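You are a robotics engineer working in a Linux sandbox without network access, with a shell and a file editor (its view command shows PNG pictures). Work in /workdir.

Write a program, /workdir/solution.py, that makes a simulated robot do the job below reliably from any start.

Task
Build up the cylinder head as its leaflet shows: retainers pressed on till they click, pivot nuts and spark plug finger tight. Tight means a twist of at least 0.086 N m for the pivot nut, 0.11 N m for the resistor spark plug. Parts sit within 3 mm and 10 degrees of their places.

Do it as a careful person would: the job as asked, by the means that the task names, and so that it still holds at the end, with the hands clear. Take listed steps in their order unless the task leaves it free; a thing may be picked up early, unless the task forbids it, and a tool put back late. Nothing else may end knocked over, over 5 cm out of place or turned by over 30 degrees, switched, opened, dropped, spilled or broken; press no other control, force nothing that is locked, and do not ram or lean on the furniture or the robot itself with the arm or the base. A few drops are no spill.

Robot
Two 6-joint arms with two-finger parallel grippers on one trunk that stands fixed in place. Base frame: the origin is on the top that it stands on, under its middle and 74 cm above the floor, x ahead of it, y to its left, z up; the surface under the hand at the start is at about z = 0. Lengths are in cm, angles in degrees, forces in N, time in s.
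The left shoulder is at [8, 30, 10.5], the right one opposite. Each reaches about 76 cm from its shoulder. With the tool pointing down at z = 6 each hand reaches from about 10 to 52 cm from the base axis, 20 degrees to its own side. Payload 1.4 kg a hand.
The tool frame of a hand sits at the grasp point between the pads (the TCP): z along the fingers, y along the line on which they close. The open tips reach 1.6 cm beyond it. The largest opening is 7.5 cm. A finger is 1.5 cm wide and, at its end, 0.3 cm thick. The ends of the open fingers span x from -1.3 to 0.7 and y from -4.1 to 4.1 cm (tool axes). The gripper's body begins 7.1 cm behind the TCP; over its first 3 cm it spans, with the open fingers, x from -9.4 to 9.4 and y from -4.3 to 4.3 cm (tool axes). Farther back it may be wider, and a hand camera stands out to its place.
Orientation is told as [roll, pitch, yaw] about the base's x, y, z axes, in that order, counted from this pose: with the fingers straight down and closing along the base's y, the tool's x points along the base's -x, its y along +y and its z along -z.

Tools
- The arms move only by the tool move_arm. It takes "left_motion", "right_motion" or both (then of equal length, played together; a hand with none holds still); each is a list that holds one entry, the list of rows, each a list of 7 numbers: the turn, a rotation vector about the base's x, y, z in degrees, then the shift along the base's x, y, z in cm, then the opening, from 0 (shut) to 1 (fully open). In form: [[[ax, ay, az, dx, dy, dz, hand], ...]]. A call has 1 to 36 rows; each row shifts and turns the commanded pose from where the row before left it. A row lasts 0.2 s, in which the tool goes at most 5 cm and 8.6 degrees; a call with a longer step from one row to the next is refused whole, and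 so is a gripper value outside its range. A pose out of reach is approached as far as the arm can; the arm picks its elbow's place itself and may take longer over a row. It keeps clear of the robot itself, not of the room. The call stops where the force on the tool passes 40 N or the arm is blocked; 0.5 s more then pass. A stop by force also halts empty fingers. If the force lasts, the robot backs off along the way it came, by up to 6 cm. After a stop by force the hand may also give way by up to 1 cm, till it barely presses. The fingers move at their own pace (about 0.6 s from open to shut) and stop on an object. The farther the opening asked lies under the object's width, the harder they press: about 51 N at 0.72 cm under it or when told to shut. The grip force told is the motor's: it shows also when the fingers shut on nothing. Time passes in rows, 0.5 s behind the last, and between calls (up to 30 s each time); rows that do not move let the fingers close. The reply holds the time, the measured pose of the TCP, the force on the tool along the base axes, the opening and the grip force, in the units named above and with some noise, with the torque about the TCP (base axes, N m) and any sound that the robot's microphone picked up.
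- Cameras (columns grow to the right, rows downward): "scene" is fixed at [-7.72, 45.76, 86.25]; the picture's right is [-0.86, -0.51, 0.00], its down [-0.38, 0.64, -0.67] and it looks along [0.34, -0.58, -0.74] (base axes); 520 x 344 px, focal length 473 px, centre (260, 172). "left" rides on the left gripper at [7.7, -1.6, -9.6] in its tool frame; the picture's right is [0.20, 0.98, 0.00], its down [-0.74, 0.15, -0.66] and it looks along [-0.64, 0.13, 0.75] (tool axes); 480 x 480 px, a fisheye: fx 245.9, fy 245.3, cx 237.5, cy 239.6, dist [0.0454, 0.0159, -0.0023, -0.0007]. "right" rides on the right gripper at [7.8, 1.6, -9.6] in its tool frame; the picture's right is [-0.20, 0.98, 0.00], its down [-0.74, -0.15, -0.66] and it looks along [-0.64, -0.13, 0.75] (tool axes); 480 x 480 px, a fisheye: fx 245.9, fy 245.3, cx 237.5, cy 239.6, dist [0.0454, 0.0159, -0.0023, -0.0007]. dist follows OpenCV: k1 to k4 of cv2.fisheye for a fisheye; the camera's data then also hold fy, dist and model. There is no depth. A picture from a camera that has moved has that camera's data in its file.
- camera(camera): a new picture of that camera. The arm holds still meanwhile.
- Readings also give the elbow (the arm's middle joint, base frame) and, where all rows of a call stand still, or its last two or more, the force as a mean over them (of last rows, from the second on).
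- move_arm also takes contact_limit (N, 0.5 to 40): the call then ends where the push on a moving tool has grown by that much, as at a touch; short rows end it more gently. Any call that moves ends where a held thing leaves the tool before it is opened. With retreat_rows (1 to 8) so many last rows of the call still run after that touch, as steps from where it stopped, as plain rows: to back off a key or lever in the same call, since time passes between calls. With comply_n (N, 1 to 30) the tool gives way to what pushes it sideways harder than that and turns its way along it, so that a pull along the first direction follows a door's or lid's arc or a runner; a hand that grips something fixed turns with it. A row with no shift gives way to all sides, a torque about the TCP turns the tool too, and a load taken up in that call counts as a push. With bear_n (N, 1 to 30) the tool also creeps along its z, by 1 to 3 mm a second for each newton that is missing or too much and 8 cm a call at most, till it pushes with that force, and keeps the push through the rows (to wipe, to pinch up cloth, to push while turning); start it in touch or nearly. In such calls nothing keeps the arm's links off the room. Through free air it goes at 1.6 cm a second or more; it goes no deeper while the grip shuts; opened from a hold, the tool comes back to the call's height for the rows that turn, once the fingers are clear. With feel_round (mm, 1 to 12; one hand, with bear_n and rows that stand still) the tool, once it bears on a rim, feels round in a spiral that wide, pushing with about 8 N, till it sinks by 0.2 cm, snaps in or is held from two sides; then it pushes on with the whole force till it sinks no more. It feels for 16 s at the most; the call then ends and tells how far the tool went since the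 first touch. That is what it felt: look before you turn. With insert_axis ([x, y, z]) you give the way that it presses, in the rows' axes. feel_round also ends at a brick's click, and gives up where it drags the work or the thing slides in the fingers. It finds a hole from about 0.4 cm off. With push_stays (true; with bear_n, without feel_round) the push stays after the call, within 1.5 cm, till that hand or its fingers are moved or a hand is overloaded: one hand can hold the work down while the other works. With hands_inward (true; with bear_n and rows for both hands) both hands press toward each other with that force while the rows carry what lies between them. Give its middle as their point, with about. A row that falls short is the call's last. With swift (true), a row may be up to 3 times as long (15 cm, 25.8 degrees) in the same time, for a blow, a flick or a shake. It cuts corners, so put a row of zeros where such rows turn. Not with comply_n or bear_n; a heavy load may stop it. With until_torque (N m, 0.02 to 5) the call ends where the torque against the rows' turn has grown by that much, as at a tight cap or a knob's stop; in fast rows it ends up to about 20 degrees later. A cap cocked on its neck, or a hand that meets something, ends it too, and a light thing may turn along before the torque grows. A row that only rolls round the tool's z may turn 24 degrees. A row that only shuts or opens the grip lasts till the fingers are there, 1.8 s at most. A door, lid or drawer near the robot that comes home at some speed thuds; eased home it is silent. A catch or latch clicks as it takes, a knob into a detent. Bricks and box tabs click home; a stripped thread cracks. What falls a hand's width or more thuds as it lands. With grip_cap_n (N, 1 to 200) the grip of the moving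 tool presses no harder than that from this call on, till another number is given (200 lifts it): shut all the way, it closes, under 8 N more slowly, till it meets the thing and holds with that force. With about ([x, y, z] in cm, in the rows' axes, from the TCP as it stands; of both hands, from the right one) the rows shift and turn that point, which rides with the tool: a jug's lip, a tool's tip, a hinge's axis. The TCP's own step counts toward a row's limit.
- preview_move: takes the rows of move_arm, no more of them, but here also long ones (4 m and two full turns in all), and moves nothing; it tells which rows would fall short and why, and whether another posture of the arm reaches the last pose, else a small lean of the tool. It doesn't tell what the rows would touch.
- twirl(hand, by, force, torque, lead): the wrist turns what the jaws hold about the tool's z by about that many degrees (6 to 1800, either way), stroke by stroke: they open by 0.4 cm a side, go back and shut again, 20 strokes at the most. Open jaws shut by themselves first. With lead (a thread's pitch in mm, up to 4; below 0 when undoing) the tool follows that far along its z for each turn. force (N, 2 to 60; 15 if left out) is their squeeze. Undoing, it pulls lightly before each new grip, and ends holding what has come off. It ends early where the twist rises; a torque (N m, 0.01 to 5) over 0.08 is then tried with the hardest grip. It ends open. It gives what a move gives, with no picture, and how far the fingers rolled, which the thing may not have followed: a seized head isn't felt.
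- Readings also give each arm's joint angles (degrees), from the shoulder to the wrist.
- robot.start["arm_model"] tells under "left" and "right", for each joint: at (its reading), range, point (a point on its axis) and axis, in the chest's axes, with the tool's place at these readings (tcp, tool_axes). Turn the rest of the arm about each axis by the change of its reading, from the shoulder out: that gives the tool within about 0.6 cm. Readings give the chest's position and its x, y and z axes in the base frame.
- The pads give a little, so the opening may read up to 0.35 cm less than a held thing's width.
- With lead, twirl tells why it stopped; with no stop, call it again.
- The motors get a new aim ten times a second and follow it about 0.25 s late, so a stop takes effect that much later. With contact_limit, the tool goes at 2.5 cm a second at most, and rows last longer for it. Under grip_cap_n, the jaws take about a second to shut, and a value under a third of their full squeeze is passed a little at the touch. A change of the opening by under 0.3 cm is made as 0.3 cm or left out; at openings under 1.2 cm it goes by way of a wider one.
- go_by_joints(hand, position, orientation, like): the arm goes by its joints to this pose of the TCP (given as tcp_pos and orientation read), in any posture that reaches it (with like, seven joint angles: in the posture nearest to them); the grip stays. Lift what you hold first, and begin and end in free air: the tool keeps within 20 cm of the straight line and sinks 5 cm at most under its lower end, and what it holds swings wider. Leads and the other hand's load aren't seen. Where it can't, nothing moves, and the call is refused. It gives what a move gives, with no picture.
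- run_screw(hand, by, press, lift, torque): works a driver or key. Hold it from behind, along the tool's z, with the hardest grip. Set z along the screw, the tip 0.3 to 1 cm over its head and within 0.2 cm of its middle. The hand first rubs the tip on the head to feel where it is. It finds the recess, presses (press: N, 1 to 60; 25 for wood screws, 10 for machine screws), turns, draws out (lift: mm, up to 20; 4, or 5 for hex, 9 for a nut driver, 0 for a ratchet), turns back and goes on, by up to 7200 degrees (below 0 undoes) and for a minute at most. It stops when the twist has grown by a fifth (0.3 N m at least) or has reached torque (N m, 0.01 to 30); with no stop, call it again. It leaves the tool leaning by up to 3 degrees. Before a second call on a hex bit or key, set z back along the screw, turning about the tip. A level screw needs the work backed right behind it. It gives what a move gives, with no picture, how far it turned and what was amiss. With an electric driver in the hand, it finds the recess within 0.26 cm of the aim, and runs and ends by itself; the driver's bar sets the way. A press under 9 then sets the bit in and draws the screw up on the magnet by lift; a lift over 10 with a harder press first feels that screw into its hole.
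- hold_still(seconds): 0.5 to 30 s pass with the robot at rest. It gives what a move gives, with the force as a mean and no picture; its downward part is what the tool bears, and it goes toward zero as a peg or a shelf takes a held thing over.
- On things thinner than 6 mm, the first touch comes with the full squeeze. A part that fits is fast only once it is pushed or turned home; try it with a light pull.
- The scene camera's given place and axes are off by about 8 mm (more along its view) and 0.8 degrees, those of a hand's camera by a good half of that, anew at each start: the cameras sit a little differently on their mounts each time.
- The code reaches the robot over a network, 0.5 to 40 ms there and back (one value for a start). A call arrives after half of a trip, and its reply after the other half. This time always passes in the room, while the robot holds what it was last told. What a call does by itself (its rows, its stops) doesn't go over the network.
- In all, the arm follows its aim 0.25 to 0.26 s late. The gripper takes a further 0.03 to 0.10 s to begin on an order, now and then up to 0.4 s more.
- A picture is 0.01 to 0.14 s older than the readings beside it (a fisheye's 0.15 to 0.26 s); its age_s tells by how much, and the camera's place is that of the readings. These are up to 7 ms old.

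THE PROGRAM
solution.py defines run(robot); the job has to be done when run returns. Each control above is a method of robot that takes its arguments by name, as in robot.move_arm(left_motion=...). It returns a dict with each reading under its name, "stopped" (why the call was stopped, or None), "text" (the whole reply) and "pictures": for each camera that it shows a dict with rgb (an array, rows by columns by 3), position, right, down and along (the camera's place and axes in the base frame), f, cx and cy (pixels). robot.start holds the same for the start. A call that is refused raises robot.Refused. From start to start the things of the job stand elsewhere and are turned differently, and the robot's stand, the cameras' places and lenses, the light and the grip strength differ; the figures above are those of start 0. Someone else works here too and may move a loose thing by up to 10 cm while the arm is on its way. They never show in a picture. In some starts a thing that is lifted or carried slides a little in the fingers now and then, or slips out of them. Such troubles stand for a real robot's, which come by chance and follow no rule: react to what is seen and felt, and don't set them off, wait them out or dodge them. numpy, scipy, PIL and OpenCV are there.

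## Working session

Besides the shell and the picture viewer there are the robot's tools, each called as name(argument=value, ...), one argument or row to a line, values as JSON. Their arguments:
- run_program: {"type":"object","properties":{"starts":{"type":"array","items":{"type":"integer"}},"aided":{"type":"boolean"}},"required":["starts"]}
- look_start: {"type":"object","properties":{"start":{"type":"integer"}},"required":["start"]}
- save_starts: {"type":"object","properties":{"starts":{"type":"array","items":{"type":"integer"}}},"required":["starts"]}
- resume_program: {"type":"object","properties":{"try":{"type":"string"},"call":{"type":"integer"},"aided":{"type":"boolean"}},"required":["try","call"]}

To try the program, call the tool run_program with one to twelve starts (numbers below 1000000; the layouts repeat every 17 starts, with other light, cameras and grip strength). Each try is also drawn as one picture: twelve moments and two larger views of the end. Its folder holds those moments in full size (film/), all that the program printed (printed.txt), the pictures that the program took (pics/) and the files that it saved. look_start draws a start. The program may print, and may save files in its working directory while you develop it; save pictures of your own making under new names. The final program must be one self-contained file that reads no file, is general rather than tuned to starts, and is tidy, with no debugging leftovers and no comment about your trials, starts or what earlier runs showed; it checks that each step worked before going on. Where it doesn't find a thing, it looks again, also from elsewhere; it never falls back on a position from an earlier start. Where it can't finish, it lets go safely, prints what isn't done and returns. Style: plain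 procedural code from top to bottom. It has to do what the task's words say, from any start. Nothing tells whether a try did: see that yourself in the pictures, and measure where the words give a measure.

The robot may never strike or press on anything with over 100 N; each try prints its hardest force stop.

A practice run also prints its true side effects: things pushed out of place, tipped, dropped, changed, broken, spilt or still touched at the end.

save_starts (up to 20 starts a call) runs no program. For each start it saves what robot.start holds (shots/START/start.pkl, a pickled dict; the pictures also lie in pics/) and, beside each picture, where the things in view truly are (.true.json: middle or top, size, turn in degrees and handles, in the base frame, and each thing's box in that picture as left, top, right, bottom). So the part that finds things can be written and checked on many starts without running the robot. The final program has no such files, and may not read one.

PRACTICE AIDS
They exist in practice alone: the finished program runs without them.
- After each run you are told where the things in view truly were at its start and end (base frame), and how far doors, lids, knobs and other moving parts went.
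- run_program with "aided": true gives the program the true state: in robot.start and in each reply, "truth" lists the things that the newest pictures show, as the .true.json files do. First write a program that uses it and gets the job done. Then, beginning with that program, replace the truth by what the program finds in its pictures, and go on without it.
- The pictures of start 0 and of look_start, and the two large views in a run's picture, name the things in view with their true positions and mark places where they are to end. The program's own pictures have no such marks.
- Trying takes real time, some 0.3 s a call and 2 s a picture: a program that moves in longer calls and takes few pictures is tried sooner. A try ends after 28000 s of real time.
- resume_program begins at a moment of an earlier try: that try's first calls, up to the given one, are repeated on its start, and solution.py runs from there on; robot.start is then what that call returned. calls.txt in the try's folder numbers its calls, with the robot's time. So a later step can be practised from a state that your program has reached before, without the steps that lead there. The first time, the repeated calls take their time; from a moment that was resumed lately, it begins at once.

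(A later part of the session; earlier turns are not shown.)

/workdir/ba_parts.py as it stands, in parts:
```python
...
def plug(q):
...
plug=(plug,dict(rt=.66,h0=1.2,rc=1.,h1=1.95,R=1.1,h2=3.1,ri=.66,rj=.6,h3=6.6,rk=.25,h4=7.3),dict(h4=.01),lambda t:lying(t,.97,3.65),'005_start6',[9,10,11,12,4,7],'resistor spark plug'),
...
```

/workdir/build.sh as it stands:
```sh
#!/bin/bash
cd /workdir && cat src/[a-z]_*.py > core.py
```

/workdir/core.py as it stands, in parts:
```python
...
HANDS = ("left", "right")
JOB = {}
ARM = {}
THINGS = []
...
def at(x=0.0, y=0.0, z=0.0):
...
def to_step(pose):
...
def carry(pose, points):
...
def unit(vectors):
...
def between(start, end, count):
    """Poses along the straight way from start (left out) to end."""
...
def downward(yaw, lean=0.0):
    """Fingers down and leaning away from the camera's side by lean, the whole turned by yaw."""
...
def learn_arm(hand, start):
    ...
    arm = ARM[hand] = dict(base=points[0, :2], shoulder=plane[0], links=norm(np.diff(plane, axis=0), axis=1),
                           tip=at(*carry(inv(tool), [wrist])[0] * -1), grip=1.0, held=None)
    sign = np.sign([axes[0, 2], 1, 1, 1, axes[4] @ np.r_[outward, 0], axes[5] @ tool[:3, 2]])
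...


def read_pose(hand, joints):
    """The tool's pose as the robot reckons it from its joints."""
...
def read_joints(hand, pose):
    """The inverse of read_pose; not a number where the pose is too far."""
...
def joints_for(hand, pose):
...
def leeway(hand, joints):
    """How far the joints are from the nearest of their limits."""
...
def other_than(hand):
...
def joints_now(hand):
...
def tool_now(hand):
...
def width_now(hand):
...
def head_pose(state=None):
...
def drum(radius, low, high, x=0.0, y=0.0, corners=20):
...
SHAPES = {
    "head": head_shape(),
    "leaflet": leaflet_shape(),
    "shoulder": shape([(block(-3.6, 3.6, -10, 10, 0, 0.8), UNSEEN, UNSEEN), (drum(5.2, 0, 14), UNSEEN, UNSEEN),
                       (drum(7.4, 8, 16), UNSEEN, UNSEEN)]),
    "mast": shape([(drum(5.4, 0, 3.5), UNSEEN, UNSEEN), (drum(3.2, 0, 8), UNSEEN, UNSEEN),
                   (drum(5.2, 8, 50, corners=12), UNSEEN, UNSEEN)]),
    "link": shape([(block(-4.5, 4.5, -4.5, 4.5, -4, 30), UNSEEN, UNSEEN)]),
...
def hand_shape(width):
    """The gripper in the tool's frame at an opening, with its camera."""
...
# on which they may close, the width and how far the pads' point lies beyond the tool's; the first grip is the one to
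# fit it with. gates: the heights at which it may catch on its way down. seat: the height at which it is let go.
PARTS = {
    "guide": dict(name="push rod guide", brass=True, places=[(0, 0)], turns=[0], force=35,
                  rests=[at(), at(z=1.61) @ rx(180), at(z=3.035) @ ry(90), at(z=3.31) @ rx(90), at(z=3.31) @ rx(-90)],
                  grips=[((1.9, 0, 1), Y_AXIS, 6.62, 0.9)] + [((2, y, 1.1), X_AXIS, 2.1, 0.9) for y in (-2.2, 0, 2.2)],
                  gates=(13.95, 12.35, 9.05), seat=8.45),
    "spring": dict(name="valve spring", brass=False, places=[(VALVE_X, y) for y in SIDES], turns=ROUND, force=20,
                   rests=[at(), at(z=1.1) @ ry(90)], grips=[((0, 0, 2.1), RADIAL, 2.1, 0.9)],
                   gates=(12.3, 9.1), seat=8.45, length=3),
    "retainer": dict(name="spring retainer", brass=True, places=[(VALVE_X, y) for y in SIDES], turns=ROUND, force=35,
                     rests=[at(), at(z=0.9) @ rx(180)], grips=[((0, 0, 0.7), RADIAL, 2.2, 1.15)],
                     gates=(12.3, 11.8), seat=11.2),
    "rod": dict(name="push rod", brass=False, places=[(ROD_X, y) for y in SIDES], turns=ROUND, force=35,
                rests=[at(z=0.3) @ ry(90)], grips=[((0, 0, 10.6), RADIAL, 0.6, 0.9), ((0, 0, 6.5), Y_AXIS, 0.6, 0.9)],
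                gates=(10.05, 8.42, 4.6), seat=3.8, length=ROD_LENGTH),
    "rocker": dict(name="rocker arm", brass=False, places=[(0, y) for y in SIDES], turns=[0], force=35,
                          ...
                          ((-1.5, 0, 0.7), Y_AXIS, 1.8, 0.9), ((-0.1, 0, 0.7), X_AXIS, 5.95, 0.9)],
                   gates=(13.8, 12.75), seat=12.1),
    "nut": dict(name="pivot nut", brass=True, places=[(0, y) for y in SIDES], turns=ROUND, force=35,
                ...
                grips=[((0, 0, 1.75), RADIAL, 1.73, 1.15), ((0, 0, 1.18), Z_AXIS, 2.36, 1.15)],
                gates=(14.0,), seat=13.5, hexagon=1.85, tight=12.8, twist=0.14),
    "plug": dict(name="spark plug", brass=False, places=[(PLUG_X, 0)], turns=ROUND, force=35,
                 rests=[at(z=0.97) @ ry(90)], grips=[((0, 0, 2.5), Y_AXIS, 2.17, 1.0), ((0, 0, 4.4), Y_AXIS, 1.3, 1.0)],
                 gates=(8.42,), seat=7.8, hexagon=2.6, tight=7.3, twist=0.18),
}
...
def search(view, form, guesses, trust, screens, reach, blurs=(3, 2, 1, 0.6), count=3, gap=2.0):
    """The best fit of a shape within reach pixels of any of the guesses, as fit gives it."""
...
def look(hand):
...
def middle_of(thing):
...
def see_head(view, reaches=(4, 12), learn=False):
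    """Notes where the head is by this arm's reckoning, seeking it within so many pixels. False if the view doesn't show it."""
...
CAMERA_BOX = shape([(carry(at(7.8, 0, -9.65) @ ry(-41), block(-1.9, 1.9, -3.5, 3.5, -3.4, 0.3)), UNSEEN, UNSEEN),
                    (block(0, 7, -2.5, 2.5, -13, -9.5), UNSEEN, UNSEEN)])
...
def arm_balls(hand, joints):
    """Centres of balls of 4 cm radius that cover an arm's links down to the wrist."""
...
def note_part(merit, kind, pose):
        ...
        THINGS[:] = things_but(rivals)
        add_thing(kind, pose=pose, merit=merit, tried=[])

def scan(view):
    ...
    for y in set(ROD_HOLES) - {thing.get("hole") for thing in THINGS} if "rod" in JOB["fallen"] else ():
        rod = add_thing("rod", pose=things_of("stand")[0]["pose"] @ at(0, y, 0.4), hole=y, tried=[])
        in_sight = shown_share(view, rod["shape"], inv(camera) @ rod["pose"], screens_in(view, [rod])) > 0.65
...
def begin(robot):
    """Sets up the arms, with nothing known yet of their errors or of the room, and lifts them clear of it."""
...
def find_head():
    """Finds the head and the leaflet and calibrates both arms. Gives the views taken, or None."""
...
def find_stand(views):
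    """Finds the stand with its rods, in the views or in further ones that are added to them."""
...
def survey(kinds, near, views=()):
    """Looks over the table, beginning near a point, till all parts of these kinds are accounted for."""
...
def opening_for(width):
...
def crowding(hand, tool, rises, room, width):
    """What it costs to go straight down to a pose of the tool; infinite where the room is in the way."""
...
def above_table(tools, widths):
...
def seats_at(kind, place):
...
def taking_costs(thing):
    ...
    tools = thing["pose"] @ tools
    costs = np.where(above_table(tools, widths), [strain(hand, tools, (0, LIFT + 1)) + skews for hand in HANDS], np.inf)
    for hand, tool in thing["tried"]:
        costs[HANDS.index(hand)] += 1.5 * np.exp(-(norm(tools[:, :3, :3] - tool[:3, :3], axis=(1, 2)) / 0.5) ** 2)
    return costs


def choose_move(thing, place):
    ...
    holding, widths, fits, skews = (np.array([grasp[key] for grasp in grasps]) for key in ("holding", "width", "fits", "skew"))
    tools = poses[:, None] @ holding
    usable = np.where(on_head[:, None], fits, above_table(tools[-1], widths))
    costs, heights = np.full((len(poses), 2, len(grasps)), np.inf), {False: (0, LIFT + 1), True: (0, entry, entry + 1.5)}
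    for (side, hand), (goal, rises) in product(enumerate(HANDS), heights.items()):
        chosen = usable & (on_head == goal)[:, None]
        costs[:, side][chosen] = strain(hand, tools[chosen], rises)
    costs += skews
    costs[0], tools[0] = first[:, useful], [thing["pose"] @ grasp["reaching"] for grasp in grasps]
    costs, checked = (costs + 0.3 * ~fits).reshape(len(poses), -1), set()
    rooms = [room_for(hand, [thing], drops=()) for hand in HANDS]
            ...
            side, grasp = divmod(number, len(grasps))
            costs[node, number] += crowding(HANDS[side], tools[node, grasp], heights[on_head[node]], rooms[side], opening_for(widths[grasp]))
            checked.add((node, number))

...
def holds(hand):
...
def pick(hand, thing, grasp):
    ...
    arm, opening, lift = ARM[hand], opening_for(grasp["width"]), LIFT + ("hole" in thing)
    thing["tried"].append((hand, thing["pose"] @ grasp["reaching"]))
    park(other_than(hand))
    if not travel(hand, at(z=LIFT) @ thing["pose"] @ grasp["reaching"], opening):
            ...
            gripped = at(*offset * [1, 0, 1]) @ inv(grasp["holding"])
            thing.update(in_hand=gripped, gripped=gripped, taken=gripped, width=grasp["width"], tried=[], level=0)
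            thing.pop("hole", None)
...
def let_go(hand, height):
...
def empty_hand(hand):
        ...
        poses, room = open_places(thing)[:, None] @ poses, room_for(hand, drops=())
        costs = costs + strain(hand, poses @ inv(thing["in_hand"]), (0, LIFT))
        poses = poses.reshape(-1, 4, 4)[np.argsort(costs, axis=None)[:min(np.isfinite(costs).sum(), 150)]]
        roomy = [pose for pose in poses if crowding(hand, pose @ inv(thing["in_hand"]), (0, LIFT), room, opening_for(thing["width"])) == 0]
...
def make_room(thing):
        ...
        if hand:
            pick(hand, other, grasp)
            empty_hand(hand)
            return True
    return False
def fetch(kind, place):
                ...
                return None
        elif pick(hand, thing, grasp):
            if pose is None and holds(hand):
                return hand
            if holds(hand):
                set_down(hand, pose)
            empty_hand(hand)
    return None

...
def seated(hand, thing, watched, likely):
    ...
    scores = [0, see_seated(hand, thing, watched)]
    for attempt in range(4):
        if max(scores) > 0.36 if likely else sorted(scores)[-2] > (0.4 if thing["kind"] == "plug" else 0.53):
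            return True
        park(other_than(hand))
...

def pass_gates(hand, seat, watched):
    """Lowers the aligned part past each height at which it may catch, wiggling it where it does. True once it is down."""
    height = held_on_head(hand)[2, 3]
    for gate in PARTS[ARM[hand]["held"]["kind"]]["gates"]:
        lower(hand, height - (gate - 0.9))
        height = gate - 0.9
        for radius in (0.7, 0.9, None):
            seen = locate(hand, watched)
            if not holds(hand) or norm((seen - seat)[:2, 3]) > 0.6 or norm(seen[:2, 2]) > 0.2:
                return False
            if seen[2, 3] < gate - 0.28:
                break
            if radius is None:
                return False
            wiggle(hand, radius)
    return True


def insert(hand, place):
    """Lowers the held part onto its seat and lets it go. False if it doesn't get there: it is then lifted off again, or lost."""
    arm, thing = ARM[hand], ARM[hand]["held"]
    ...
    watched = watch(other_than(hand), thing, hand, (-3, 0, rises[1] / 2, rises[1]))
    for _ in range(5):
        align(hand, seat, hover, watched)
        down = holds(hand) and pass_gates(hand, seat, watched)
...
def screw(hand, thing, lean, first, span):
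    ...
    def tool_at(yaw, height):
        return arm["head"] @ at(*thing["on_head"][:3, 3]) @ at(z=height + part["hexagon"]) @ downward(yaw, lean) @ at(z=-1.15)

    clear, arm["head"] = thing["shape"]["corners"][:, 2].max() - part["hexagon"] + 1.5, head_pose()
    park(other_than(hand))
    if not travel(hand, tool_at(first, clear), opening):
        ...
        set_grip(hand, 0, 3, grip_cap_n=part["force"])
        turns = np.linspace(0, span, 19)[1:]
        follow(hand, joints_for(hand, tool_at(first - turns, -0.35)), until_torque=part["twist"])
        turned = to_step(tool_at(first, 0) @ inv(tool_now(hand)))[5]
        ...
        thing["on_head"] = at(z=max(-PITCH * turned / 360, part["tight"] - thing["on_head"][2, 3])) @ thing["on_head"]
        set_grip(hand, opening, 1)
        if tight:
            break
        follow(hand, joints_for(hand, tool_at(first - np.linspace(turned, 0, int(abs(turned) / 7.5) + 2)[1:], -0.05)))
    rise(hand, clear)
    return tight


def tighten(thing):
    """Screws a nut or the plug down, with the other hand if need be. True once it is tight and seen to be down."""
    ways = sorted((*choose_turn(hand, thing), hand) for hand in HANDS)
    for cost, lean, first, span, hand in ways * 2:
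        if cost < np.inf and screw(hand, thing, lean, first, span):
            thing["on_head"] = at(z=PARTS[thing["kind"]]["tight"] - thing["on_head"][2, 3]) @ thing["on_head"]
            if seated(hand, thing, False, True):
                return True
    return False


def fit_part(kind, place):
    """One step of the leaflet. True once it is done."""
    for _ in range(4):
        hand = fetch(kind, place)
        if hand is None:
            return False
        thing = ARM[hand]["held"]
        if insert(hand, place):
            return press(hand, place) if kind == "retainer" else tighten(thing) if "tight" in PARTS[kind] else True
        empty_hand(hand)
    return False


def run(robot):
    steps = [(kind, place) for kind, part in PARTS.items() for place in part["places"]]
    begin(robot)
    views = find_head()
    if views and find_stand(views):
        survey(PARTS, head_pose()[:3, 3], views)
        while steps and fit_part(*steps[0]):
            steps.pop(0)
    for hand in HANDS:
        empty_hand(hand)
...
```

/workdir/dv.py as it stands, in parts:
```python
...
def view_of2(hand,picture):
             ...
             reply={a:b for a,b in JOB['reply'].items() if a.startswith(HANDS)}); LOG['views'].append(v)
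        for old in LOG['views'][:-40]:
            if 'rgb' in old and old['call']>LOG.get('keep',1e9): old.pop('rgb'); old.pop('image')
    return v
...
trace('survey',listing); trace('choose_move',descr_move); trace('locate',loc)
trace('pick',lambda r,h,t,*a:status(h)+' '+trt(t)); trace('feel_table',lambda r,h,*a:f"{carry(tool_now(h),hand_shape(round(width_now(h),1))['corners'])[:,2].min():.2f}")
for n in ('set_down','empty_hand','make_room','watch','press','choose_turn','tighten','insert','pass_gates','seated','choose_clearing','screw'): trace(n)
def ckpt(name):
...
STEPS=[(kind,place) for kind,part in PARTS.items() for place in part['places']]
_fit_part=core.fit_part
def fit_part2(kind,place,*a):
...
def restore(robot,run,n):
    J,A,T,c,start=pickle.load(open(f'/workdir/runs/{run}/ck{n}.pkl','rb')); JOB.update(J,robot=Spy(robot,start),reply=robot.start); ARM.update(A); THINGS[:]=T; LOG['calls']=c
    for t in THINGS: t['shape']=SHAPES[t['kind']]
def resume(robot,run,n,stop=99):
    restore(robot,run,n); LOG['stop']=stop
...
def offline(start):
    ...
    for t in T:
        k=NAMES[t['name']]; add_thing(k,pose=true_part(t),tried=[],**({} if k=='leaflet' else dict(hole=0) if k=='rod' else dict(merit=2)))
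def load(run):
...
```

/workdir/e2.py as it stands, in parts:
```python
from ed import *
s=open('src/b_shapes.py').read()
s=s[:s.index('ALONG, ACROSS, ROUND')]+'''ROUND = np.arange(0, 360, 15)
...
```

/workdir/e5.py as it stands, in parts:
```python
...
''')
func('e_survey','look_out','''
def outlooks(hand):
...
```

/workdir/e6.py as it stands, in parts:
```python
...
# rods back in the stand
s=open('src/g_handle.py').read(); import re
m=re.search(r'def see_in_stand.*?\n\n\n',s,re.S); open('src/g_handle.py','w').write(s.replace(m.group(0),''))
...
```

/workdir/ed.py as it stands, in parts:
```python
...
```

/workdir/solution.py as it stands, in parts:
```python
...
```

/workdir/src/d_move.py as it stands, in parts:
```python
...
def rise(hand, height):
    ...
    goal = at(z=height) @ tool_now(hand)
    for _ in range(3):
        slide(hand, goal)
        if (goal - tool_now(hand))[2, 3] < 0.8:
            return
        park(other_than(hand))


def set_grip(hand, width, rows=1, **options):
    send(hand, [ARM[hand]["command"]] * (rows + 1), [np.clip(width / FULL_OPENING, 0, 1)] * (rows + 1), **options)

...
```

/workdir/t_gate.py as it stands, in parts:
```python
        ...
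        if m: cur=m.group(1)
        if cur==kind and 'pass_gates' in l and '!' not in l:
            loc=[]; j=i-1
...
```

```bash
cd /workdir && cp -r src src_032 && cat > p.py <<'E'
from ed import *
sub('b_shapes','(drum(5.2, 8, 50, corners=12), UNSEEN, UNSEEN)]),','(drum(8, 12, 50), UNSEEN, UNSEEN)]),')
sub('b_shapes','(drum(3.2, 0, 8), UNSEEN, UNSEEN),','(drum(5.2, 8, 12), UNSEEN, UNSEEN),')
sub('b_shapes','[(drum(5.4, 0, 3.5), UNSEEN, UNSEEN), (drum(5.2, 8, 12), UNSEEN, UNSEEN),\n                   (drum(8, 12, 50), UNSEEN, UNSEEN)]),',
 '[(drum(radius, low, high), UNSEEN, UNSEEN)\n                   for radius, low, high in ((5.4, 0, 3.5), (3.2, 0, 8), (5.2, 8, 14), (8, 14, 50))]),')
sub('a_base','grip=1.0, held=None)','grip=1.0, held=None, shunned=[])')
# per-kind share of edges
sub('b_shapes','gates=(13.95, 12.35, 9.05), seat=8.45)','gates=(13.95, 12.35, 9.05), seat=8.45, shows=0.5)')
sub('b_shapes','gates=(12.3, 9.1), seat=8.45,','gates=(12.3, 9.1), seat=8.45, shows=0.42,')
sub('b_shapes','gates=(12.3, 11.8), seat=11.2)','gates=(12.3, 11.8), seat=11.2, shows=0.5)')
sub('b_shapes','seat=3.8,','seat=3.8, shows=0.55,')
sub('b_shapes','seat=12.1)','seat=12.1, shows=0.5)')
sub('b_shapes','seat=13.5,','seat=13.5, shows=0.5,')
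sub('b_shapes','seat=7.8,','seat=7.8, shows=0.38,')
sub('b_shapes',"seat: the height at which it is let go.\n","seat: the height at which it is let go.\n# shows: the share of its edges by which it is known to be there. twist: the torque at which it counts as tight.\n")
sub('h_fit','''if max(scores) > 0.36 if likely else sorted(scores)[-2] > (0.4 if thing["kind"] == "plug" else 0.53):''','''if (max(scores) if likely else sorted(scores)[-2] - 0.05) > PARTS[thing["kind"]]["shows"]:''')
func('f_plan','strain','''
def shun(hand, tool):
    """Notes a pose of the tool at which something failed, so that the next plan is another."""
    ARM[hand]["shunned"].append(np.nan_to_num(joints_for(hand, tool), nan=999))


def strain(hand, tools, rises):
    """What it costs to work at these poses of the tool and so high above them; infinite where out of reach."""
    postures = np.array([joints_for(hand, at(z=height) @ tools) for height in rises])
    room, lean = leeway(hand, postures).min(axis=0), np.degrees(np.arccos(-tools[..., 2, 2].clip(-1, 1)))
    camera_below = (-tools[..., 2, :3] @ MOUNT[hand][:3, 3]).clip(0)
    failures = sum(np.exp(-(norm(postures[0] - joints, axis=-1) / 25) ** 2) for joints in ARM[hand]["shunned"])
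    return np.where(room > 2.5, 4 / np.maximum(room, 2.5) + (lean / 40) ** 2 + 0.6 * camera_below + 1.5 * failures, np.inf)
''')
sub('f_plan','''    costs = np.where(above_table(tools, widths), [strain(hand, tools, (0, LIFT + 1)) + skews for hand in HANDS], np.inf)
    for hand, tool in thing["tried"]:
        costs[HANDS.index(hand)] += 1.5 * np.exp(-(norm(tools[:, :3, :3] - tool[:3, :3], axis=(1, 2)) / 0.5) ** 2)
    return costs
''','''    return np.where(above_table(tools, widths), [strain(hand, tools, (0, LIFT + 1)) + skews for hand in HANDS], np.inf)
''')
sub('f_plan','''    tools = poses[:, None] @ holding
    usable = np.where(on_head[:, None], fits, above_table(tools[-1], widths))
    costs, heights = np.full((len(poses), 2, len(grasps)), np.inf), {False: (0, LIFT + 1), True: (0, entry, entry + 1.5)}
    for (side, hand), (goal, rises) in product(enumerate(HANDS), heights.items()):
        chosen = usable & (on_head == goal)[:, None]
        costs[:, side][chosen] = strain(hand, tools[chosen], rises)
    costs += skews
    costs[0], tools[0] = first[:, useful], [thing["pose"] @ grasp["reaching"] for grasp in grasps]
''','''    usable, heights = {False: above_table(poses[-1] @ holding, widths), True: fits}, {False: (0, LIFT + 1), True: (0, entry, entry + 1.5)}
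    costs = np.full((len(poses), 2, len(grasps)), np.inf)
    for (side, hand), (node, goal) in product(enumerate(HANDS), enumerate(on_head)):
        costs[node, side, usable[goal]] = strain(hand, poses[node] @ holding[usable[goal]], heights[goal]) + skews[usable[goal]]
    costs[0] = first[:, useful]
''')
sub('f_plan','''            costs[node, number] += crowding(HANDS[side], tools[node, grasp], heights[on_head[node]], rooms[side], opening_for(widths[grasp]))
''','''            tool = poses[node] @ grasps[grasp]["holding" if node else "reaching"]
            costs[node, number] += crowding(HANDS[side], tool, heights[on_head[node]], rooms[side], opening_for(widths[grasp]))
''')
sub('e_find',', merit=merit, tried=[])',', merit=merit)')
sub('e_find',', hole=y, tried=[])',', hole=y)')
sub('e_survey',', hole=y, tried=[])',', hole=y)')
sub('g_handle','''    thing["tried"].append((hand, thing["pose"] @ grasp["reaching"]))
''','')
sub('g_handle','taken=gripped, width=grasp["width"], tried=[], level=0','width=grasp["width"], level=0')
sub('g_handle','''            pick(hand, other, grasp)
            empty_hand(hand)
''','''            if not pick(hand, other, grasp):
                shun(hand, other["pose"] @ grasp["reaching"])
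            empty_hand(hand)
''')
sub('g_handle','''        elif pick(hand, thing, grasp):
            if pose is None and holds(hand):
                return hand
            if holds(hand):
                set_down(hand, pose)
            empty_hand(hand)
''','''        elif not pick(hand, thing, grasp):
            shun(hand, thing["pose"] @ grasp["reaching"])
        elif pose is None and holds(hand):
            return hand
        else:
            if holds(hand) and not set_down(hand, pose):
                shun(hand, pose @ grasp["holding"])
            empty_hand(hand)
''')
sub('g_handle','''        costs = costs + strain(hand, poses @ inv(thing["in_hand"]), (0, LIFT))
''','''        costs = costs + strain(hand, poses @ inv(thing["in_hand"]), (0, LIFT)) + 0.005 * np.arange(len(poses))[:, None]
''')
func('h_fit','pass_gates','''
def pass_gates(hand, seat, watched):
    """Lowers the aligned part past each height at which it may catch, wiggling it where it does. True once it is down."""
    part, height = PARTS[ARM[hand]["held"]["kind"]], held_on_head(hand)[2, 3]
    for gate in part["gates"]:
        if not lower(hand, height - (gate - 0.9)):
            return False
        height = gate - 0.9
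        for radius in (0.7 * ("tight" in part), 0.7, 0.9):
            if radius:
                wiggle(hand, radius)
            seen = locate(hand, watched)
            if not holds(hand) or norm((seen - seat)[:2, 3]) > 0.6 or norm(seen[:2, 2]) > 0.2:
                return False
            if seen[2, 3] < gate - (0.45 if "tight" in part and radius < 0.9 else 0.28):
                break
        else:
            return False
    return True
''')
sub('h_fit','''    for attempt in range(4):
        seen = locate(hand, watched)
        if attempt and norm((seen - seat)[:2, 3]) < 0.08 and''','''    for attempt in range(6):
        seen = locate(hand, watched)
        if attempt and norm((seen - seat)[:2, 3]) < 0.06 + 0.015 * attempt and''')
sub('h_fit','''    park(other_than(hand))
    if not travel(hand, tool_for(hand, seat, hover + 1)) or not holds(hand):
        return False
''','''    park(other_than(hand))
    shun(hand, tool_for(hand, seat, part["seat"]))
    if min(costs) == np.inf and len(arm["shunned"]) > 1 or not travel(hand, tool_for(hand, seat, hover + 1)) or not holds(hand):
        return False
''')
sub('h_fit','    for _ in range(5):\n        align(','    for _ in range(3):\n        align(')
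E
python p.py && grep -n "tried\|taken" src/*.py | cut -c1-120
```

```text
src/e_survey.py:92:    """Finds the head and the leaflet and calibrates both arms. Gives the views taken, or None."""
src/e_survey.py:121:    """Takes a picture of as many interesting spots as can be seen at once. Gives the views taken.""
src/f_plan.py:164:    """The hand and the grasp with which a part is best taken, to be laid down in its usual rest. Both
src/g_handle.py:180:    """Lays a part that can't be fitted from where it is in the open, or else the nearest loose one.
```

```bash
cd /workdir && cat > p.py <<'E'
from ed import *
func('h_fit','insert','''
def choose_seat(hand, place):
    """The pose on the head in which a hand best fits the part that it holds, or None if it reaches none."""
    thing, room = ARM[hand]["held"], room_for(hand, drops=())
    part, seats = PARTS[thing["kind"]], seats_at(thing["kind"], place)
    tools, rises = head_pose() @ seats @ inv(thing["in_hand"]), (0, part["gates"][0] - part["seat"] + 1.5)
    costs = [cost + min(crowding(hand, tool, rises, room, opening_for(thing["width"])), 50) if cost < np.inf else cost
             for cost, tool in zip(strain(hand, tools, rises), tools)]
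    return seats[np.argmin(costs)] if min(costs) < np.inf else None


def insert(hand, seat):
    """Lowers the held part onto its seat and lets it go. False if it doesn't get there: it is then lifted off again, or lost."""
    arm, thing = ARM[hand], ARM[hand]["held"]
    hover, arm["head"] = PARTS[thing["kind"]]["gates"][0] + 0.55, head_pose()
    way = hover + 1 - seat[2, 3]
    park(other_than(hand))
    if not travel(hand, tool_for(hand, seat, hover + 1)) or not holds(hand):
        return False
    see_head(look(hand), learn=True)
    watched = watch(other_than(hand), thing, hand, (-3, 0, way / 2, way))
    for _ in range(3):
        align(hand, seat, hover, watched)
        down = holds(hand) and pass_gates(hand, seat, watched)
        if holds(hand) and not down:
            slide(hand, at(z=hover + 1 - held_on_head(hand)[2, 3]) @ tool_now(hand), 0.5)
        if down or not holds(hand):
            rising = max(hover - held_on_head(hand)[2, 3], 2.5)
            thing["on_head"] = at(z=-2.8) @ seat if thing["kind"] == "rod" else seat
            let_go(hand, rising)
            if seated(hand, thing, watched, down):
                return True
            lose(thing, middle_of(thing), fallen=True)
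            break
        if strain(hand, tool_for(hand, seat, seat[2, 3]), (0, way)) == np.inf:
            break
    return False
''')
func('h_fit','choose_turn','''
def turning_pose(thing, yaw, lean, height=0.0):
    """The tool's pose on the head that has the pads so high above the hexagon of a nut or the plug."""
    return at(*thing["on_head"][:3, 3]) @ at(z=PARTS[thing["kind"]]["hexagon"] + height) @ downward(yaw, lean) @ at(z=-1.15)


def clearing_height(thing):
    """How high above its hexagon the pads are clear of a part."""
    return thing["shape"]["corners"][:, 2].max() - PARTS[thing["kind"]]["hexagon"] + 1.5


def choose_turn(hand, thing):
    """The cost, the lean, and the yaws from which and by which a hand can best turn a hexagon, stroke by stroke."""
    yaws, drop = np.arange(180, -180, -10), thing["on_head"][2, 3] - PARTS[thing["kind"]]["tight"]
    opening, room, offers = opening_for(thing["width"]), room_for(hand, [thing], drops=()), []
    for lean in range(5, 41, 5):
        tools = head_pose() @ turning_pose(thing, yaws, lean, -drop)
        costs = np.array([cost + crowding(hand, tool, (0, drop), room, opening) if cost < np.inf else cost
                          for cost, tool in zip(strain(hand, tools, (0, drop + clearing_height(thing))), tools)])
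        for first, span in product(range(len(yaws)), (60, 120)):
            offers.append((np.roll(costs, -first)[:span // 10 + 1].max() + 2 * (span < 120), lean, yaws[first], span))
    return min(offers)
''')
sub('h_fit','''        return arm["head"] @ at(*thing["on_head"][:3, 3]) @ at(z=height + part["hexagon"]) @ downward(yaw, lean) @ at(z=-1.15)

    clear, arm["head"] = thing["shape"]["corners"][:, 2].max() - part["hexagon"] + 1.5, head_pose()
''','''        return arm["head"] @ turning_pose(thing, yaw, lean, height)

    clear, arm["head"] = clearing_height(thing), head_pose()
''')
sub('h_fit','''        turns = np.linspace(0, span, 19)[1:]
        follow(''','''        if width_now(hand) < 0.7 * thing["width"]:
            break
        turns = np.linspace(0, span, 19)[1:]
        follow(''')
sub('h_fit','''    rise(hand, clear)
    return tight''','''    set_grip(hand, opening, 1)
    rise(hand, clear)
    return tight''')
func('h_fit','tighten','''
def tighten(thing):
    """Screws a nut or the plug down, in another way each time that fails. True once it is tight and seen to be down."""
    for _ in range(5):
        cost, lean, first, span, hand = min((*choose_turn(hand, thing), hand) for hand in HANDS)
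        if cost == np.inf:
            return False
        if screw(hand, thing, lean, first, span):
            thing["on_head"] = at(z=PARTS[thing["kind"]]["tight"] - thing["on_head"][2, 3]) @ thing["on_head"]
            if seated(hand, thing, False, True):
                return True
        shun(hand, head_pose() @ turning_pose(thing, first - span / 2, lean))
    return False
''')
func('h_fit','fit_part','''
def fit_part(kind, place):
    """One step of the leaflet. True once it is done."""
    for hand in HANDS:
        ARM[hand]["shunned"] = []
    for attempt in range(10):
        hand = fetch(kind, place)
        if hand is None:
            return False
        thing, seat = ARM[hand]["held"], choose_seat(hand, place)
        if seat is not None and insert(hand, seat):
            if press(hand, place) if kind == "retainer" else "tight" not in PARTS[kind] or tighten(thing):
                return True
            if seated(hand, thing, False, False):
                return False
            lose(thing, middle_of(thing), fallen=True)
        elif seat is not None and holds(hand):
            shun(hand, head_pose() @ seat @ inv(thing["in_hand"]))
        if attempt % 2 or seat is None or not holds(hand):
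            empty_hand(hand)
    return False
''')
func('h_fit','run','''
def find_all():
    """Finds the head, the stand and the loose parts. False if the head or the stand isn't found."""
    views = find_head()
    if not views or not find_stand(views):
        return False
    survey(PARTS, head_pose()[:3, 3], views)
    return True


def run(robot):
    steps = [(kind, place) for kind, part in PARTS.items() for place in part["places"]]
    begin(robot)
    if find_all():
        while steps and fit_part(*steps[0]):
            steps.pop(0)
    for hand in HANDS:
        empty_hand(hand)
        park(hand)
    if steps:
        print("Not done:", ", ".join(PARTS[kind]["name"] for kind, _ in steps))
''')
s=open('dv.py').read()
s=s.replace("trace('pick',lambda r,h,t,*a:status(h)+' '+trt(t))","trace('pick',lambda r,h,t,*a:(t.update(taken=t.get('gripped')) or '')+status(h)+' '+trt(t))")
s=s.replace("""        for old in LOG['views'][:-40]:
            if 'rgb' in old and old['call']>LOG.get('keep',1e9): old.pop('rgb'); old.pop('image')""","""        for old in LOG['views'][:-8]:
            if 'rgb' in old and 'keep' in LOG: old.pop('rgb'); old.pop('image')""")
s=s.replace("pose=true_part(t),tried=[],","pose=true_part(t),").replace("for t in THINGS: t['shape']=SHAPES[t['kind']]","for t in THINGS: t['shape']=SHAPES[t['kind']]\n    for h in ARM: ARM[h].setdefault('shunned',[])")
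open('dv.py','w').write(s)
E
python p.py && ./build.sh && cat t_plan.py && ls shots | tr '\n' ' '
```

```text
from dv import *
for s in map(int,sys.argv[1:]):
    offline(s); print('start',s,JOB['state'][36:],len(THINGS)); core.choose_move=choose_move
    for kind,place in STEPS:
        th=[t for t in things_of(kind) if 'on_head' not in t]
        if not th: print('  missing',kind); continue
        th=th[0]; out=[];t0=time.time(); p0=th['pose'][:2,3].round()
        for n in range(4):
            m=choose_move(th,place)
            if m[1] is None: out.append('NONE'); break
            out.append(f"{m[0]:.1f} {m[1]} "+descr_move(m,th,place).split('] ')[1])
            if m[3] is None: break
            th['pose']=m[3]
        th['on_head']=seats_at(kind,place)[0]@at(z=-2.8*(kind=='rod'))
        if len(out)>1 or 'NONE' in out or float(out[0].split()[0])>2.5 or time.time()-t0>3: print('  ',kind,p0,out,round(time.time()-t0,1))
0 1 10 11 12 13 14 15 16 2 3 4 5 6 7 8 9 
```

```bash
cd /workdir && export OMP_NUM_THREADS=1; (python t_plan.py 0 1 2 3 4 5 6 7 8 > p1.txt &  python t_plan.py 9 10 11 12 13 14 15 16 > p2.txt; wait); cat p1.txt p2.txt | grep -v choose_move | grep "^start\|NONE\|missing\|plug\|Error" | sed 's/ skew [0-9.]* w [0-9.]* //g' | cut -c1-150
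```

```text
start 0 [32. -4.  0.] 18
   nut [ 8. -4.] ['NONE'] 4.7
   plug [43. -6.] ['10.1 right lean 25 skew 0.0 w 2.17'] 0.6
start 1 [37. 16.  0.] 18
   plug [49. 15.] ['6.8 left lean 45 skew 0.0 w 2.17'] 0.2
start 2 [37.  6.  0.] 18
   plug [22. -0.] ['7.4 right lean 35 skew 0.0 w 2.17'] 0.3
start 3 [27. -9.  0.] 18
   plug [ 37. -22.] ['7.3 right lean 35 skew 0.0 w 2.17'] 0.3
start 4 [37. -4.  0.] 18
   plug [24. -2.] ['10.9 right lean 30 skew 0.0 w 2.17'] 0.4
start 5 [37. -4.  0.] 18
   plug [ 28. -13.] ['6.9 right lean 40 skew 0.0 w 2.17'] 0.2
start 6 [37.  6.  0.] 18
   plug [ 35. -23.] ['6.8 left lean 45 skew 0.0 w 2.17'] 0.2
start 7 [37. 16.  0.] 18
   plug [50. -1.] ['11.5 left lean 15 skew 0.0 w 2.17', '6.8 left lean 45 skew 0.0 w 2.17'] 0.5
start 8 [37. -4.  0.] 18
   plug [41.  7.] ['6.8 right lean 45 skew 0.0 w 2.17'] 0.2
start 9 [37. -4.  0.] 18
   plug [19. -2.] ['6.8 right lean 40 skew 0.0 w 2.17'] 0.4
start 10 [37.  6.  0.] 18
   plug [28. -4.] ['13.0 right lean 25 skew 0.0 w 1.3', '6.8 left lean 45 skew 0.0 w 2.17'] 1.0
start 11 [32.  1.  0.] 18
   plug [38. 11.] ['13.4 left lean 20 skew 0.0 w 2.17', '7.4 right lean 35 skew 0.0 w 2.17'] 0.8
start 12 [ 37.   -14.05   0.  ] 18
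   plug [ 17. -38.] ['8.1 right lean 35 skew 0.0 w 2.17'] 0.2
start 13 [27.  6.  0.] 18
   plug [ 17. -19.] ['7.9 right lean 35 skew 0.0 w 2.17'] 0.4
start 14 [37. -4.  0.] 17
  missing rocker
   plug [ 35. -26.] ['6.9 right lean 40 skew 0.0 w 2.17'] 0.2
start 15 [37. 16.  0.] 18
   plug [26.  7.] ['14.6 left lean 45 skew 0.0 w 1.3', '6.8 left lean 45 skew 0.0 w 2.17'] 0.7
start 16 [37.  1.  0.] 18
   plug [ 34. -28.] ['6.8 left lean 45 skew 0.0 w 2.17'] 0.3
```

```bash
cd /workdir && cat > e7.py <<'E'
import sys; sys.path.insert(0,'/workdir')
from core import *
import pickle
def run(robot):
    begin(robot); rng=np.random.default_rng(1); out=[]
    for hand in HANDS:
        n=0
        while n<220:
            b=np.radians(rng.uniform(-70,70)); z=rng.choice([1,2,4,8,12,15,20]); d=np.array([np.cos(b),np.sin(b),0])
            R=downward(rng.uniform(-180,180),rng.uniform(-45,55))
            rs=np.arange(36,0,-1.0); P=at(*(rs[:,None]*d+[0,0,z]).T)@R
            J=joints_for(hand,P); ok=leeway(hand,J)>1
            balls=arm_balls(hand,np.nan_to_num(J)); pts=carry(P,np.r_[hand_shape(3.0)['corners'],CAMERA_BOX['corners']])
            near=np.minimum(norm(balls[...,:2],axis=-1).min(axis=1)-4.5,norm(pts[...,:2],axis=-1).min(axis=1))
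            k=np.flatnonzero(ok&(near<12)&(near>1.5))
            if len(k)<5 or near[k[0]]<10.5 or near[k].min()>4.5 or (np.diff(k)!=1).any(): continue
            path=between(P[k[0]],P[k[-1]],28)
            j0,j1=joints_now(hand),J[k[0]]
            poses=[ARM[hand]['command'],*read_pose(hand,np.linspace(j0,j1,8)[1:]),*path]
            rows=[[*to_step(a@inv(c))[3:],*(a-c)[:3,3],0.4] for c,a in zip(poses,poses[1:])]
            try: r=robot.preview_move(**{hand+'_motion':[np.array(rows,float).tolist()]})
            except robot.Refused as e: print(e); n+=20; continue
            out.append((hand,np.array(poses),r['text'])); n+=1
            if n<2: print(r['text'][:600])
    pickle.dump((out,ARM),open('probe.pkl','wb'))
E
echo "import sys; sys.path.insert(0,'/workdir')
from e7 import run" > solution.py
```

```text
(no output)
```

run_program(
  starts=[0],
  aided=true,
)

```text
start 0: the program ran to its end; ended at 14 s after 446 calls; force stops 0; side effects: none; picture: runs/033_start0/film.png
truly, at the start (base frame, cm): push rod guide middle [18.5, -20.9, 0.8], turned 128.0 degrees; valve spring middle [11.9, 1.8, 1.5], turned 93.0 degrees; push rod middle [36.1, -19.7, 6.1], turned -90.0 degrees; rocker arm middle [34.9, 7.4, 0.9], turned -61.0 degrees; valve spring middle [18.5, -4.7, 1.5], turned -126.0 degrees; push rod middle [36.1, -24.1, 6.1], turned -90.0 degrees; rocker arm middle [25.6, -28.9, 0.9], turned -12.0 degrees; spring retainer middle [43.2, -18.2, 0.5], turned 29.0 degrees; pivot nut middle [8.5, -3.3, 0.8], turned 129.0 degrees; spring retainer middle [37.0, 14.4, 0.5], turned -1.0 degrees; pivot nut middle [45.9, -27.5, 0.8], turned 19.0 degrees; resistor spark plug middle [42.7, -9.3, 0.9], turned -6.0 degrees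; cylinder head leaflet middle [61.7, -1.3, 13.3], turned -89.0 degrees
truly, at the end (base frame, cm): push rod guide middle [18.5, -20.9, 0.8], turned 128.0 degrees; valve spring middle [11.9, 1.8, 1.5], turned 93.0 degrees; push rod middle [36.1, -19.7, 6.1], turned -90.0 degrees; rocker arm middle [34.9, 7.4, 0.9], turned -61.0 degrees; valve spring middle [18.5, -4.7, 1.5], turned -126.0 degrees; push rod middle [36.1, -24.1, 6.1], turned -90.0 degrees; rocker arm middle [25.6, -28.9, 0.9], turned -12.0 degrees; spring retainer middle [43.2, -18.2, 0.5], turned 29.0 degrees; pivot nut middle [8.5, -3.3, 0.8], turned 129.0 degrees; spring retainer middle [37.0, 14.4, 0.5], turned -1.0 degrees; pivot nut middle [45.9, -27.5, 0.8], turned 19.0 degrees; resistor spark plug middle [42.7, -9.3, 0.9], turned -6.0 degrees
every row is in reach
every row is in reach
```

```bash
cd /workdir && cat > t_probe.py <<'E'
from core import *
import pickle,re,collections
np.set_printoptions(precision=1,suppress=True,linewidth=200)
out,A=pickle.load(open('runs/033_start0/probe.pkl','rb')); ARM.update(A); JOB['state']=np.zeros(39)
print(collections.Counter(re.sub(r'[0-9.]+','#',t)[:110] for _,_,t in out).most_common(5))
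print([t for _,_,t in out if 'body' in t][0][:500])
E
python t_probe.py
```

```text
[('every row is in reach', 159), ('left hand would fall short: row #, #, #, #, #, #, #, #, #, #, #, #, #, #, #, #, #, #, #, #, #, #, #, #, #, #, ', 20), ('right hand would fall short: row #, #, #, #, #, #, #, #, #, #, #, #, #, #, #, #, #, #, #, #, #, #, #, #, #, #,', 20), ("left hand would fall short: row #, #, #, #, # (row #: the arm would meet the robot's body; short by # cm and #", 13), ("left hand would fall short: row #, #, #, #, #, # (row #: the arm would meet the robot's body; short by # cm an", 13)]
left hand would fall short: row 31, 32, 33, 34, 35 (row 31: the arm would meet the robot's body; short by 0.7 cm and 0.0 degrees; no clear posture reaches the last pose from here)
```

```bash
cd /workdir && cat > t_probe.py <<'E'
from core import *
import pickle,re,collections
np.set_printoptions(precision=1,suppress=True,linewidth=200)
out,A=pickle.load(open('runs/033_start0/probe.pkl','rb')); ARM.update(A); JOB['state']=np.zeros(39)
free=[];hit=[]
for h,P,t in out:
    m=re.search(r"\(row (\d+): ([^;]*); short by ([\d.]+)",t)
    if not m: free+=[(h,p) for p in P[8:]]; continue
    k=int(m.group(1))
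    if k>8: free+=[(h,p) for p in P[8:k]]
    if 'body' in m.group(2) and k>8:
        d=unit(P[k-1][:3,3]-P[k][:3,3]); hit.append((h,at(*d*min(float(m.group(3)),norm(P[k-1][:3,3]-P[k][:3,3])))@P[k]))
print(len(free),len(hit))
def groups(h,p):
    b=arm_balls(h,read_joints(h,p)); H=hand_shape(3.0); c=np.split(H['corners'],H['splits'])
    return dict(fore=b[9:17],link=b[17:19],wrist=b[18:],fingers=carry(p,np.concatenate(c[:6])),body=carry(p,c[6]),drum=carry(p,c[7]),cam=carry(p,CAMERA_BOX['corners']))
zs=np.arange(0,44,3)
def table(S):
    T={}
    for h,p in S:
        for g,x in groups(h,p).items():
            t=T.setdefault(g,np.full(len(zs),99.)); np.minimum.at(t,(x[:,2]/3).round().astype(int).clip(0,len(zs)-1),norm(x[:,:2],axis=1))
    return T
T=table(free); print('z',zs)
for g in T: print(g,T[g])
for h,p in hit[:40]:
    print(h[0],' '.join(f"{g} {norm(x[:,:2],axis=1).min():.1f}@{x[norm(x[:,:2],axis=1).argmin(),2]:.0f}" for g,x in groups(h,p).items() if norm(x[:,:2],axis=1).min()<13-3*(g in('fingers','body','drum','cam'))))
pickle.dump((free,hit),open('probe2.pkl','wb'))
E
python t_probe.py
```

```text
9212 228
z [ 0  3  6  9 12 15 18 21 24 27 30 33 36 39 42]
fore [99.  99.  99.  99.  99.  21.5  8.7  6.1  6.3  6.   6.2  6.2  6.   6.5  6.3]
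link [99.  99.  99.  18.2  7.2  6.6  6.1  7.   6.1  6.   6.1  6.2  6.2  6.3  7.6]
wrist [99.  99.  99.  18.2  7.2  6.6  7.5  7.   6.1  6.   6.1  6.3  6.2 99.  99. ]
fingers [ 2.1  3.7  1.5  1.8  1.7  1.5  1.6  1.6  1.7  2.   1.7 99.  99.  99.  99. ]
body [ 6.7  4.6  4.   3.3  1.8  1.7  1.6  1.6  1.6  1.5  1.7  1.9 99.  99.  99. ]
drum [99.   7.9  8.   4.4  4.1  3.4  2.6  2.5  2.9  2.5  2.   2.9  3.3  3.9 99. ]
cam [ 3.   3.1  2.1  2.   1.6  1.7  1.5  1.6  1.6  1.5  1.7  1.8  1.9 99.  99. ]
l fore 10.9@31 link 7.8@24 wrist 7.8@24 fingers 3.4@11 body 3.0@13 drum 4.8@18 cam 5.4@16
l fingers 7.0@3 body 9.1@10 cam 4.4@19
l fore 10.6@28 link 12.5@17 wrist 12.5@17 fingers 6.4@11 body 5.7@13 drum 8.4@12 cam 7.8@13
l fore 7.7@32 link 7.7@25 wrist 7.7@25 fingers 2.0@15 body 4.3@21 drum 2.5@20 cam 9.3@17
l fore 9.1@25 link 9.0@21 wrist 9.2@18 fingers 5.2@7 body 4.3@10 drum 6.3@18 cam 5.4@8
l fore 10.7@29 link 10.9@25 wrist 11.1@21 fingers 4.5@10 body 3.2@13 drum 6.9@15
l fore 11.4@29 link 8.1@24 wrist 8.1@24 fingers 3.5@11 body 2.9@13 drum 4.9@18 cam 5.3@15
l fore 8.4@22 link 8.4@15 wrist 8.4@15 drum 6.3@13 cam 3.8@2
l fingers 6.9@9 body 7.5@10 cam 5.5@16
l fore 12.6@26 fingers 7.0@6 body 6.6@7 cam 8.1@13
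l fingers 5.2@3 cam 5.5@16
l fingers 2.9@7 body 4.0@19 drum 6.9@20
l fore 8.0@25 link 8.8@15 wrist 8.8@15 fingers 8.6@7 body 4.7@7 drum 5.9@15
l fingers 7.8@13 body 8.8@15 cam 2.3@18
l fore 7.1@37 link 6.5@29 wrist 6.5@29 fingers 2.8@17 body 2.4@18 drum 3.6@29 cam 4.2@21
l fore 10.4@27 link 11.1@17 wrist 11.1@17 fingers 7.4@5 body 6.9@11 drum 8.2@10 cam 8.6@14
l fingers 3.5@7 body 8.5@14 cam 2.6@24
l fingers 7.7@7 body 7.0@9 drum 9.5@6 cam 8.9@13
l fore 9.1@24 link 7.8@18 wrist 7.8@18 fingers 4.3@7 body 3.3@10 drum 4.9@18 cam 5.2@12
l fore 9.9@28 link 11.5@19 wrist 11.5@19 fingers 5.3@9 body 5.3@12 drum 8.7@19 cam 2.6@12
l fore 12.9@31 link 10.7@24 wrist 10.7@24 fingers 3.2@15 body 2.7@22 drum 5.7@19 cam 9.0@16
l fingers 6.6@10 body 5.7@13
l link 11.4@22 wrist 11.4@22 fingers 4.0@17 body 3.5@22 drum 5.9@18 cam 7.9@14
l fore 9.6@36 link 10.0@32 wrist 10.3@28 fingers 5.8@17 body 6.2@17 drum 7.0@22 cam 7.7@27
l fore 10.4@32 link 8.5@25 wrist 8.5@25 fingers 3.4@15 body 4.0@17 drum 3.8@19
l fore 9.2@32 link 9.4@28 wrist 9.6@24 drum 7.0@23 cam 3.1@15
l fore 9.3@24 link 9.5@21 wrist 9.9@18 fingers 5.8@7 body 5.0@10 drum 7.0@18 cam 6.9@13
l fore 7.2@36 link 7.2@29 wrist 7.2@29 fingers 3.3@17 body 2.7@19 drum 4.3@29 cam 4.3@21
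l fingers 6.7@6 body 6.5@7 cam 7.2@13
l fore 8.8@29 link 9.9@25 wrist 10.2@21 fingers 6.1@9 body 5.6@10 drum 7.4@21 cam 7.6@13
l fore 7.6@26 link 7.5@22 wrist 7.7@19 fingers 4.0@8 body 3.1@11 drum 4.8@19 cam 3.9@9
l fore 11.1@26 link 11.7@21 wrist 12.2@17 drum 9.8@16 cam 4.9@2
l fore 12.8@27 fingers 7.3@-0 body 8.5@8 cam 2.1@11
l fore 10.5@24 link 11.2@13 wrist 11.2@13 fingers 8.0@5 body 6.6@5 drum 8.4@13
l fore 11.5@27 link 11.9@22 wrist 11.9@18 fingers 6.8@7 body 4.8@9 drum 8.6@12
l fore 7.0@32 link 8.0@25 wrist 8.0@25 fingers 4.8@13 body 4.7@18 drum 5.2@18 cam 6.0@21
l fore 8.4@32 link 8.1@25 wrist 8.1@25 fingers 4.1@13 body 3.6@15 drum 5.3@25 cam 5.5@17
l fore 10.8@26 link 10.4@19 wrist 10.4@19 fingers 6.4@7 body 6.0@8 drum 7.6@19 cam 8.0@11
l fingers 5.7@9 body 4.7@13 drum 8.8@13
l fore 7.8@28 fingers 6.7@6 body 6.5@8 cam 7.3@13
```

```bash
cd /workdir && cat > t_probe2.py <<'E'
from core import *
import pickle,re
out,A=pickle.load(open('runs/033_start0/probe.pkl','rb')); ARM.update(A); JOB['state']=np.zeros(39)
free,hit=pickle.load(open('probe2.pkl','rb'))
img=np.full((2*330,3*330,3),255,np.uint8)
def pts(h,p):
    b=arm_balls(h,read_joints(h,p)); return b[9:],carry(p,np.r_[hand_shape(3.0)['dots'][::6],CAMERA_BOX['dots'][::6]])
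for h,p in free[::3]:
    for g,x in enumerate(pts(h,p)):
        for q in x[norm(x[:,:2],axis=1)<16]:
            k=int(q[2]//7)
            if 0<=k<6: cv2.circle(img,(int(k%3*330+165-q[1]*10),int(k//3*330+200-q[0]*10)),1+(g==0),[(0,0,255),(160,160,160)][g],-1) if g==0 or (img[min(659,int(k//3*330+200-q[0]*10)),min(989,int(k%3*330+165-q[1]*10))]==255).all() else 0
for k in range(6): cv2.circle(img,(k%3*330+165,k//3*330+200),50,(255,0,0)); cv2.putText(img,f'z {7*k}-{7*k+7}',(k%3*330+5,k//3*330+320),0,.5,(0,0,0))
cv2.imwrite('v/a.png',img)
E
rm -f v/a.png; python t_probe2.py
```

```text
(no output)
```

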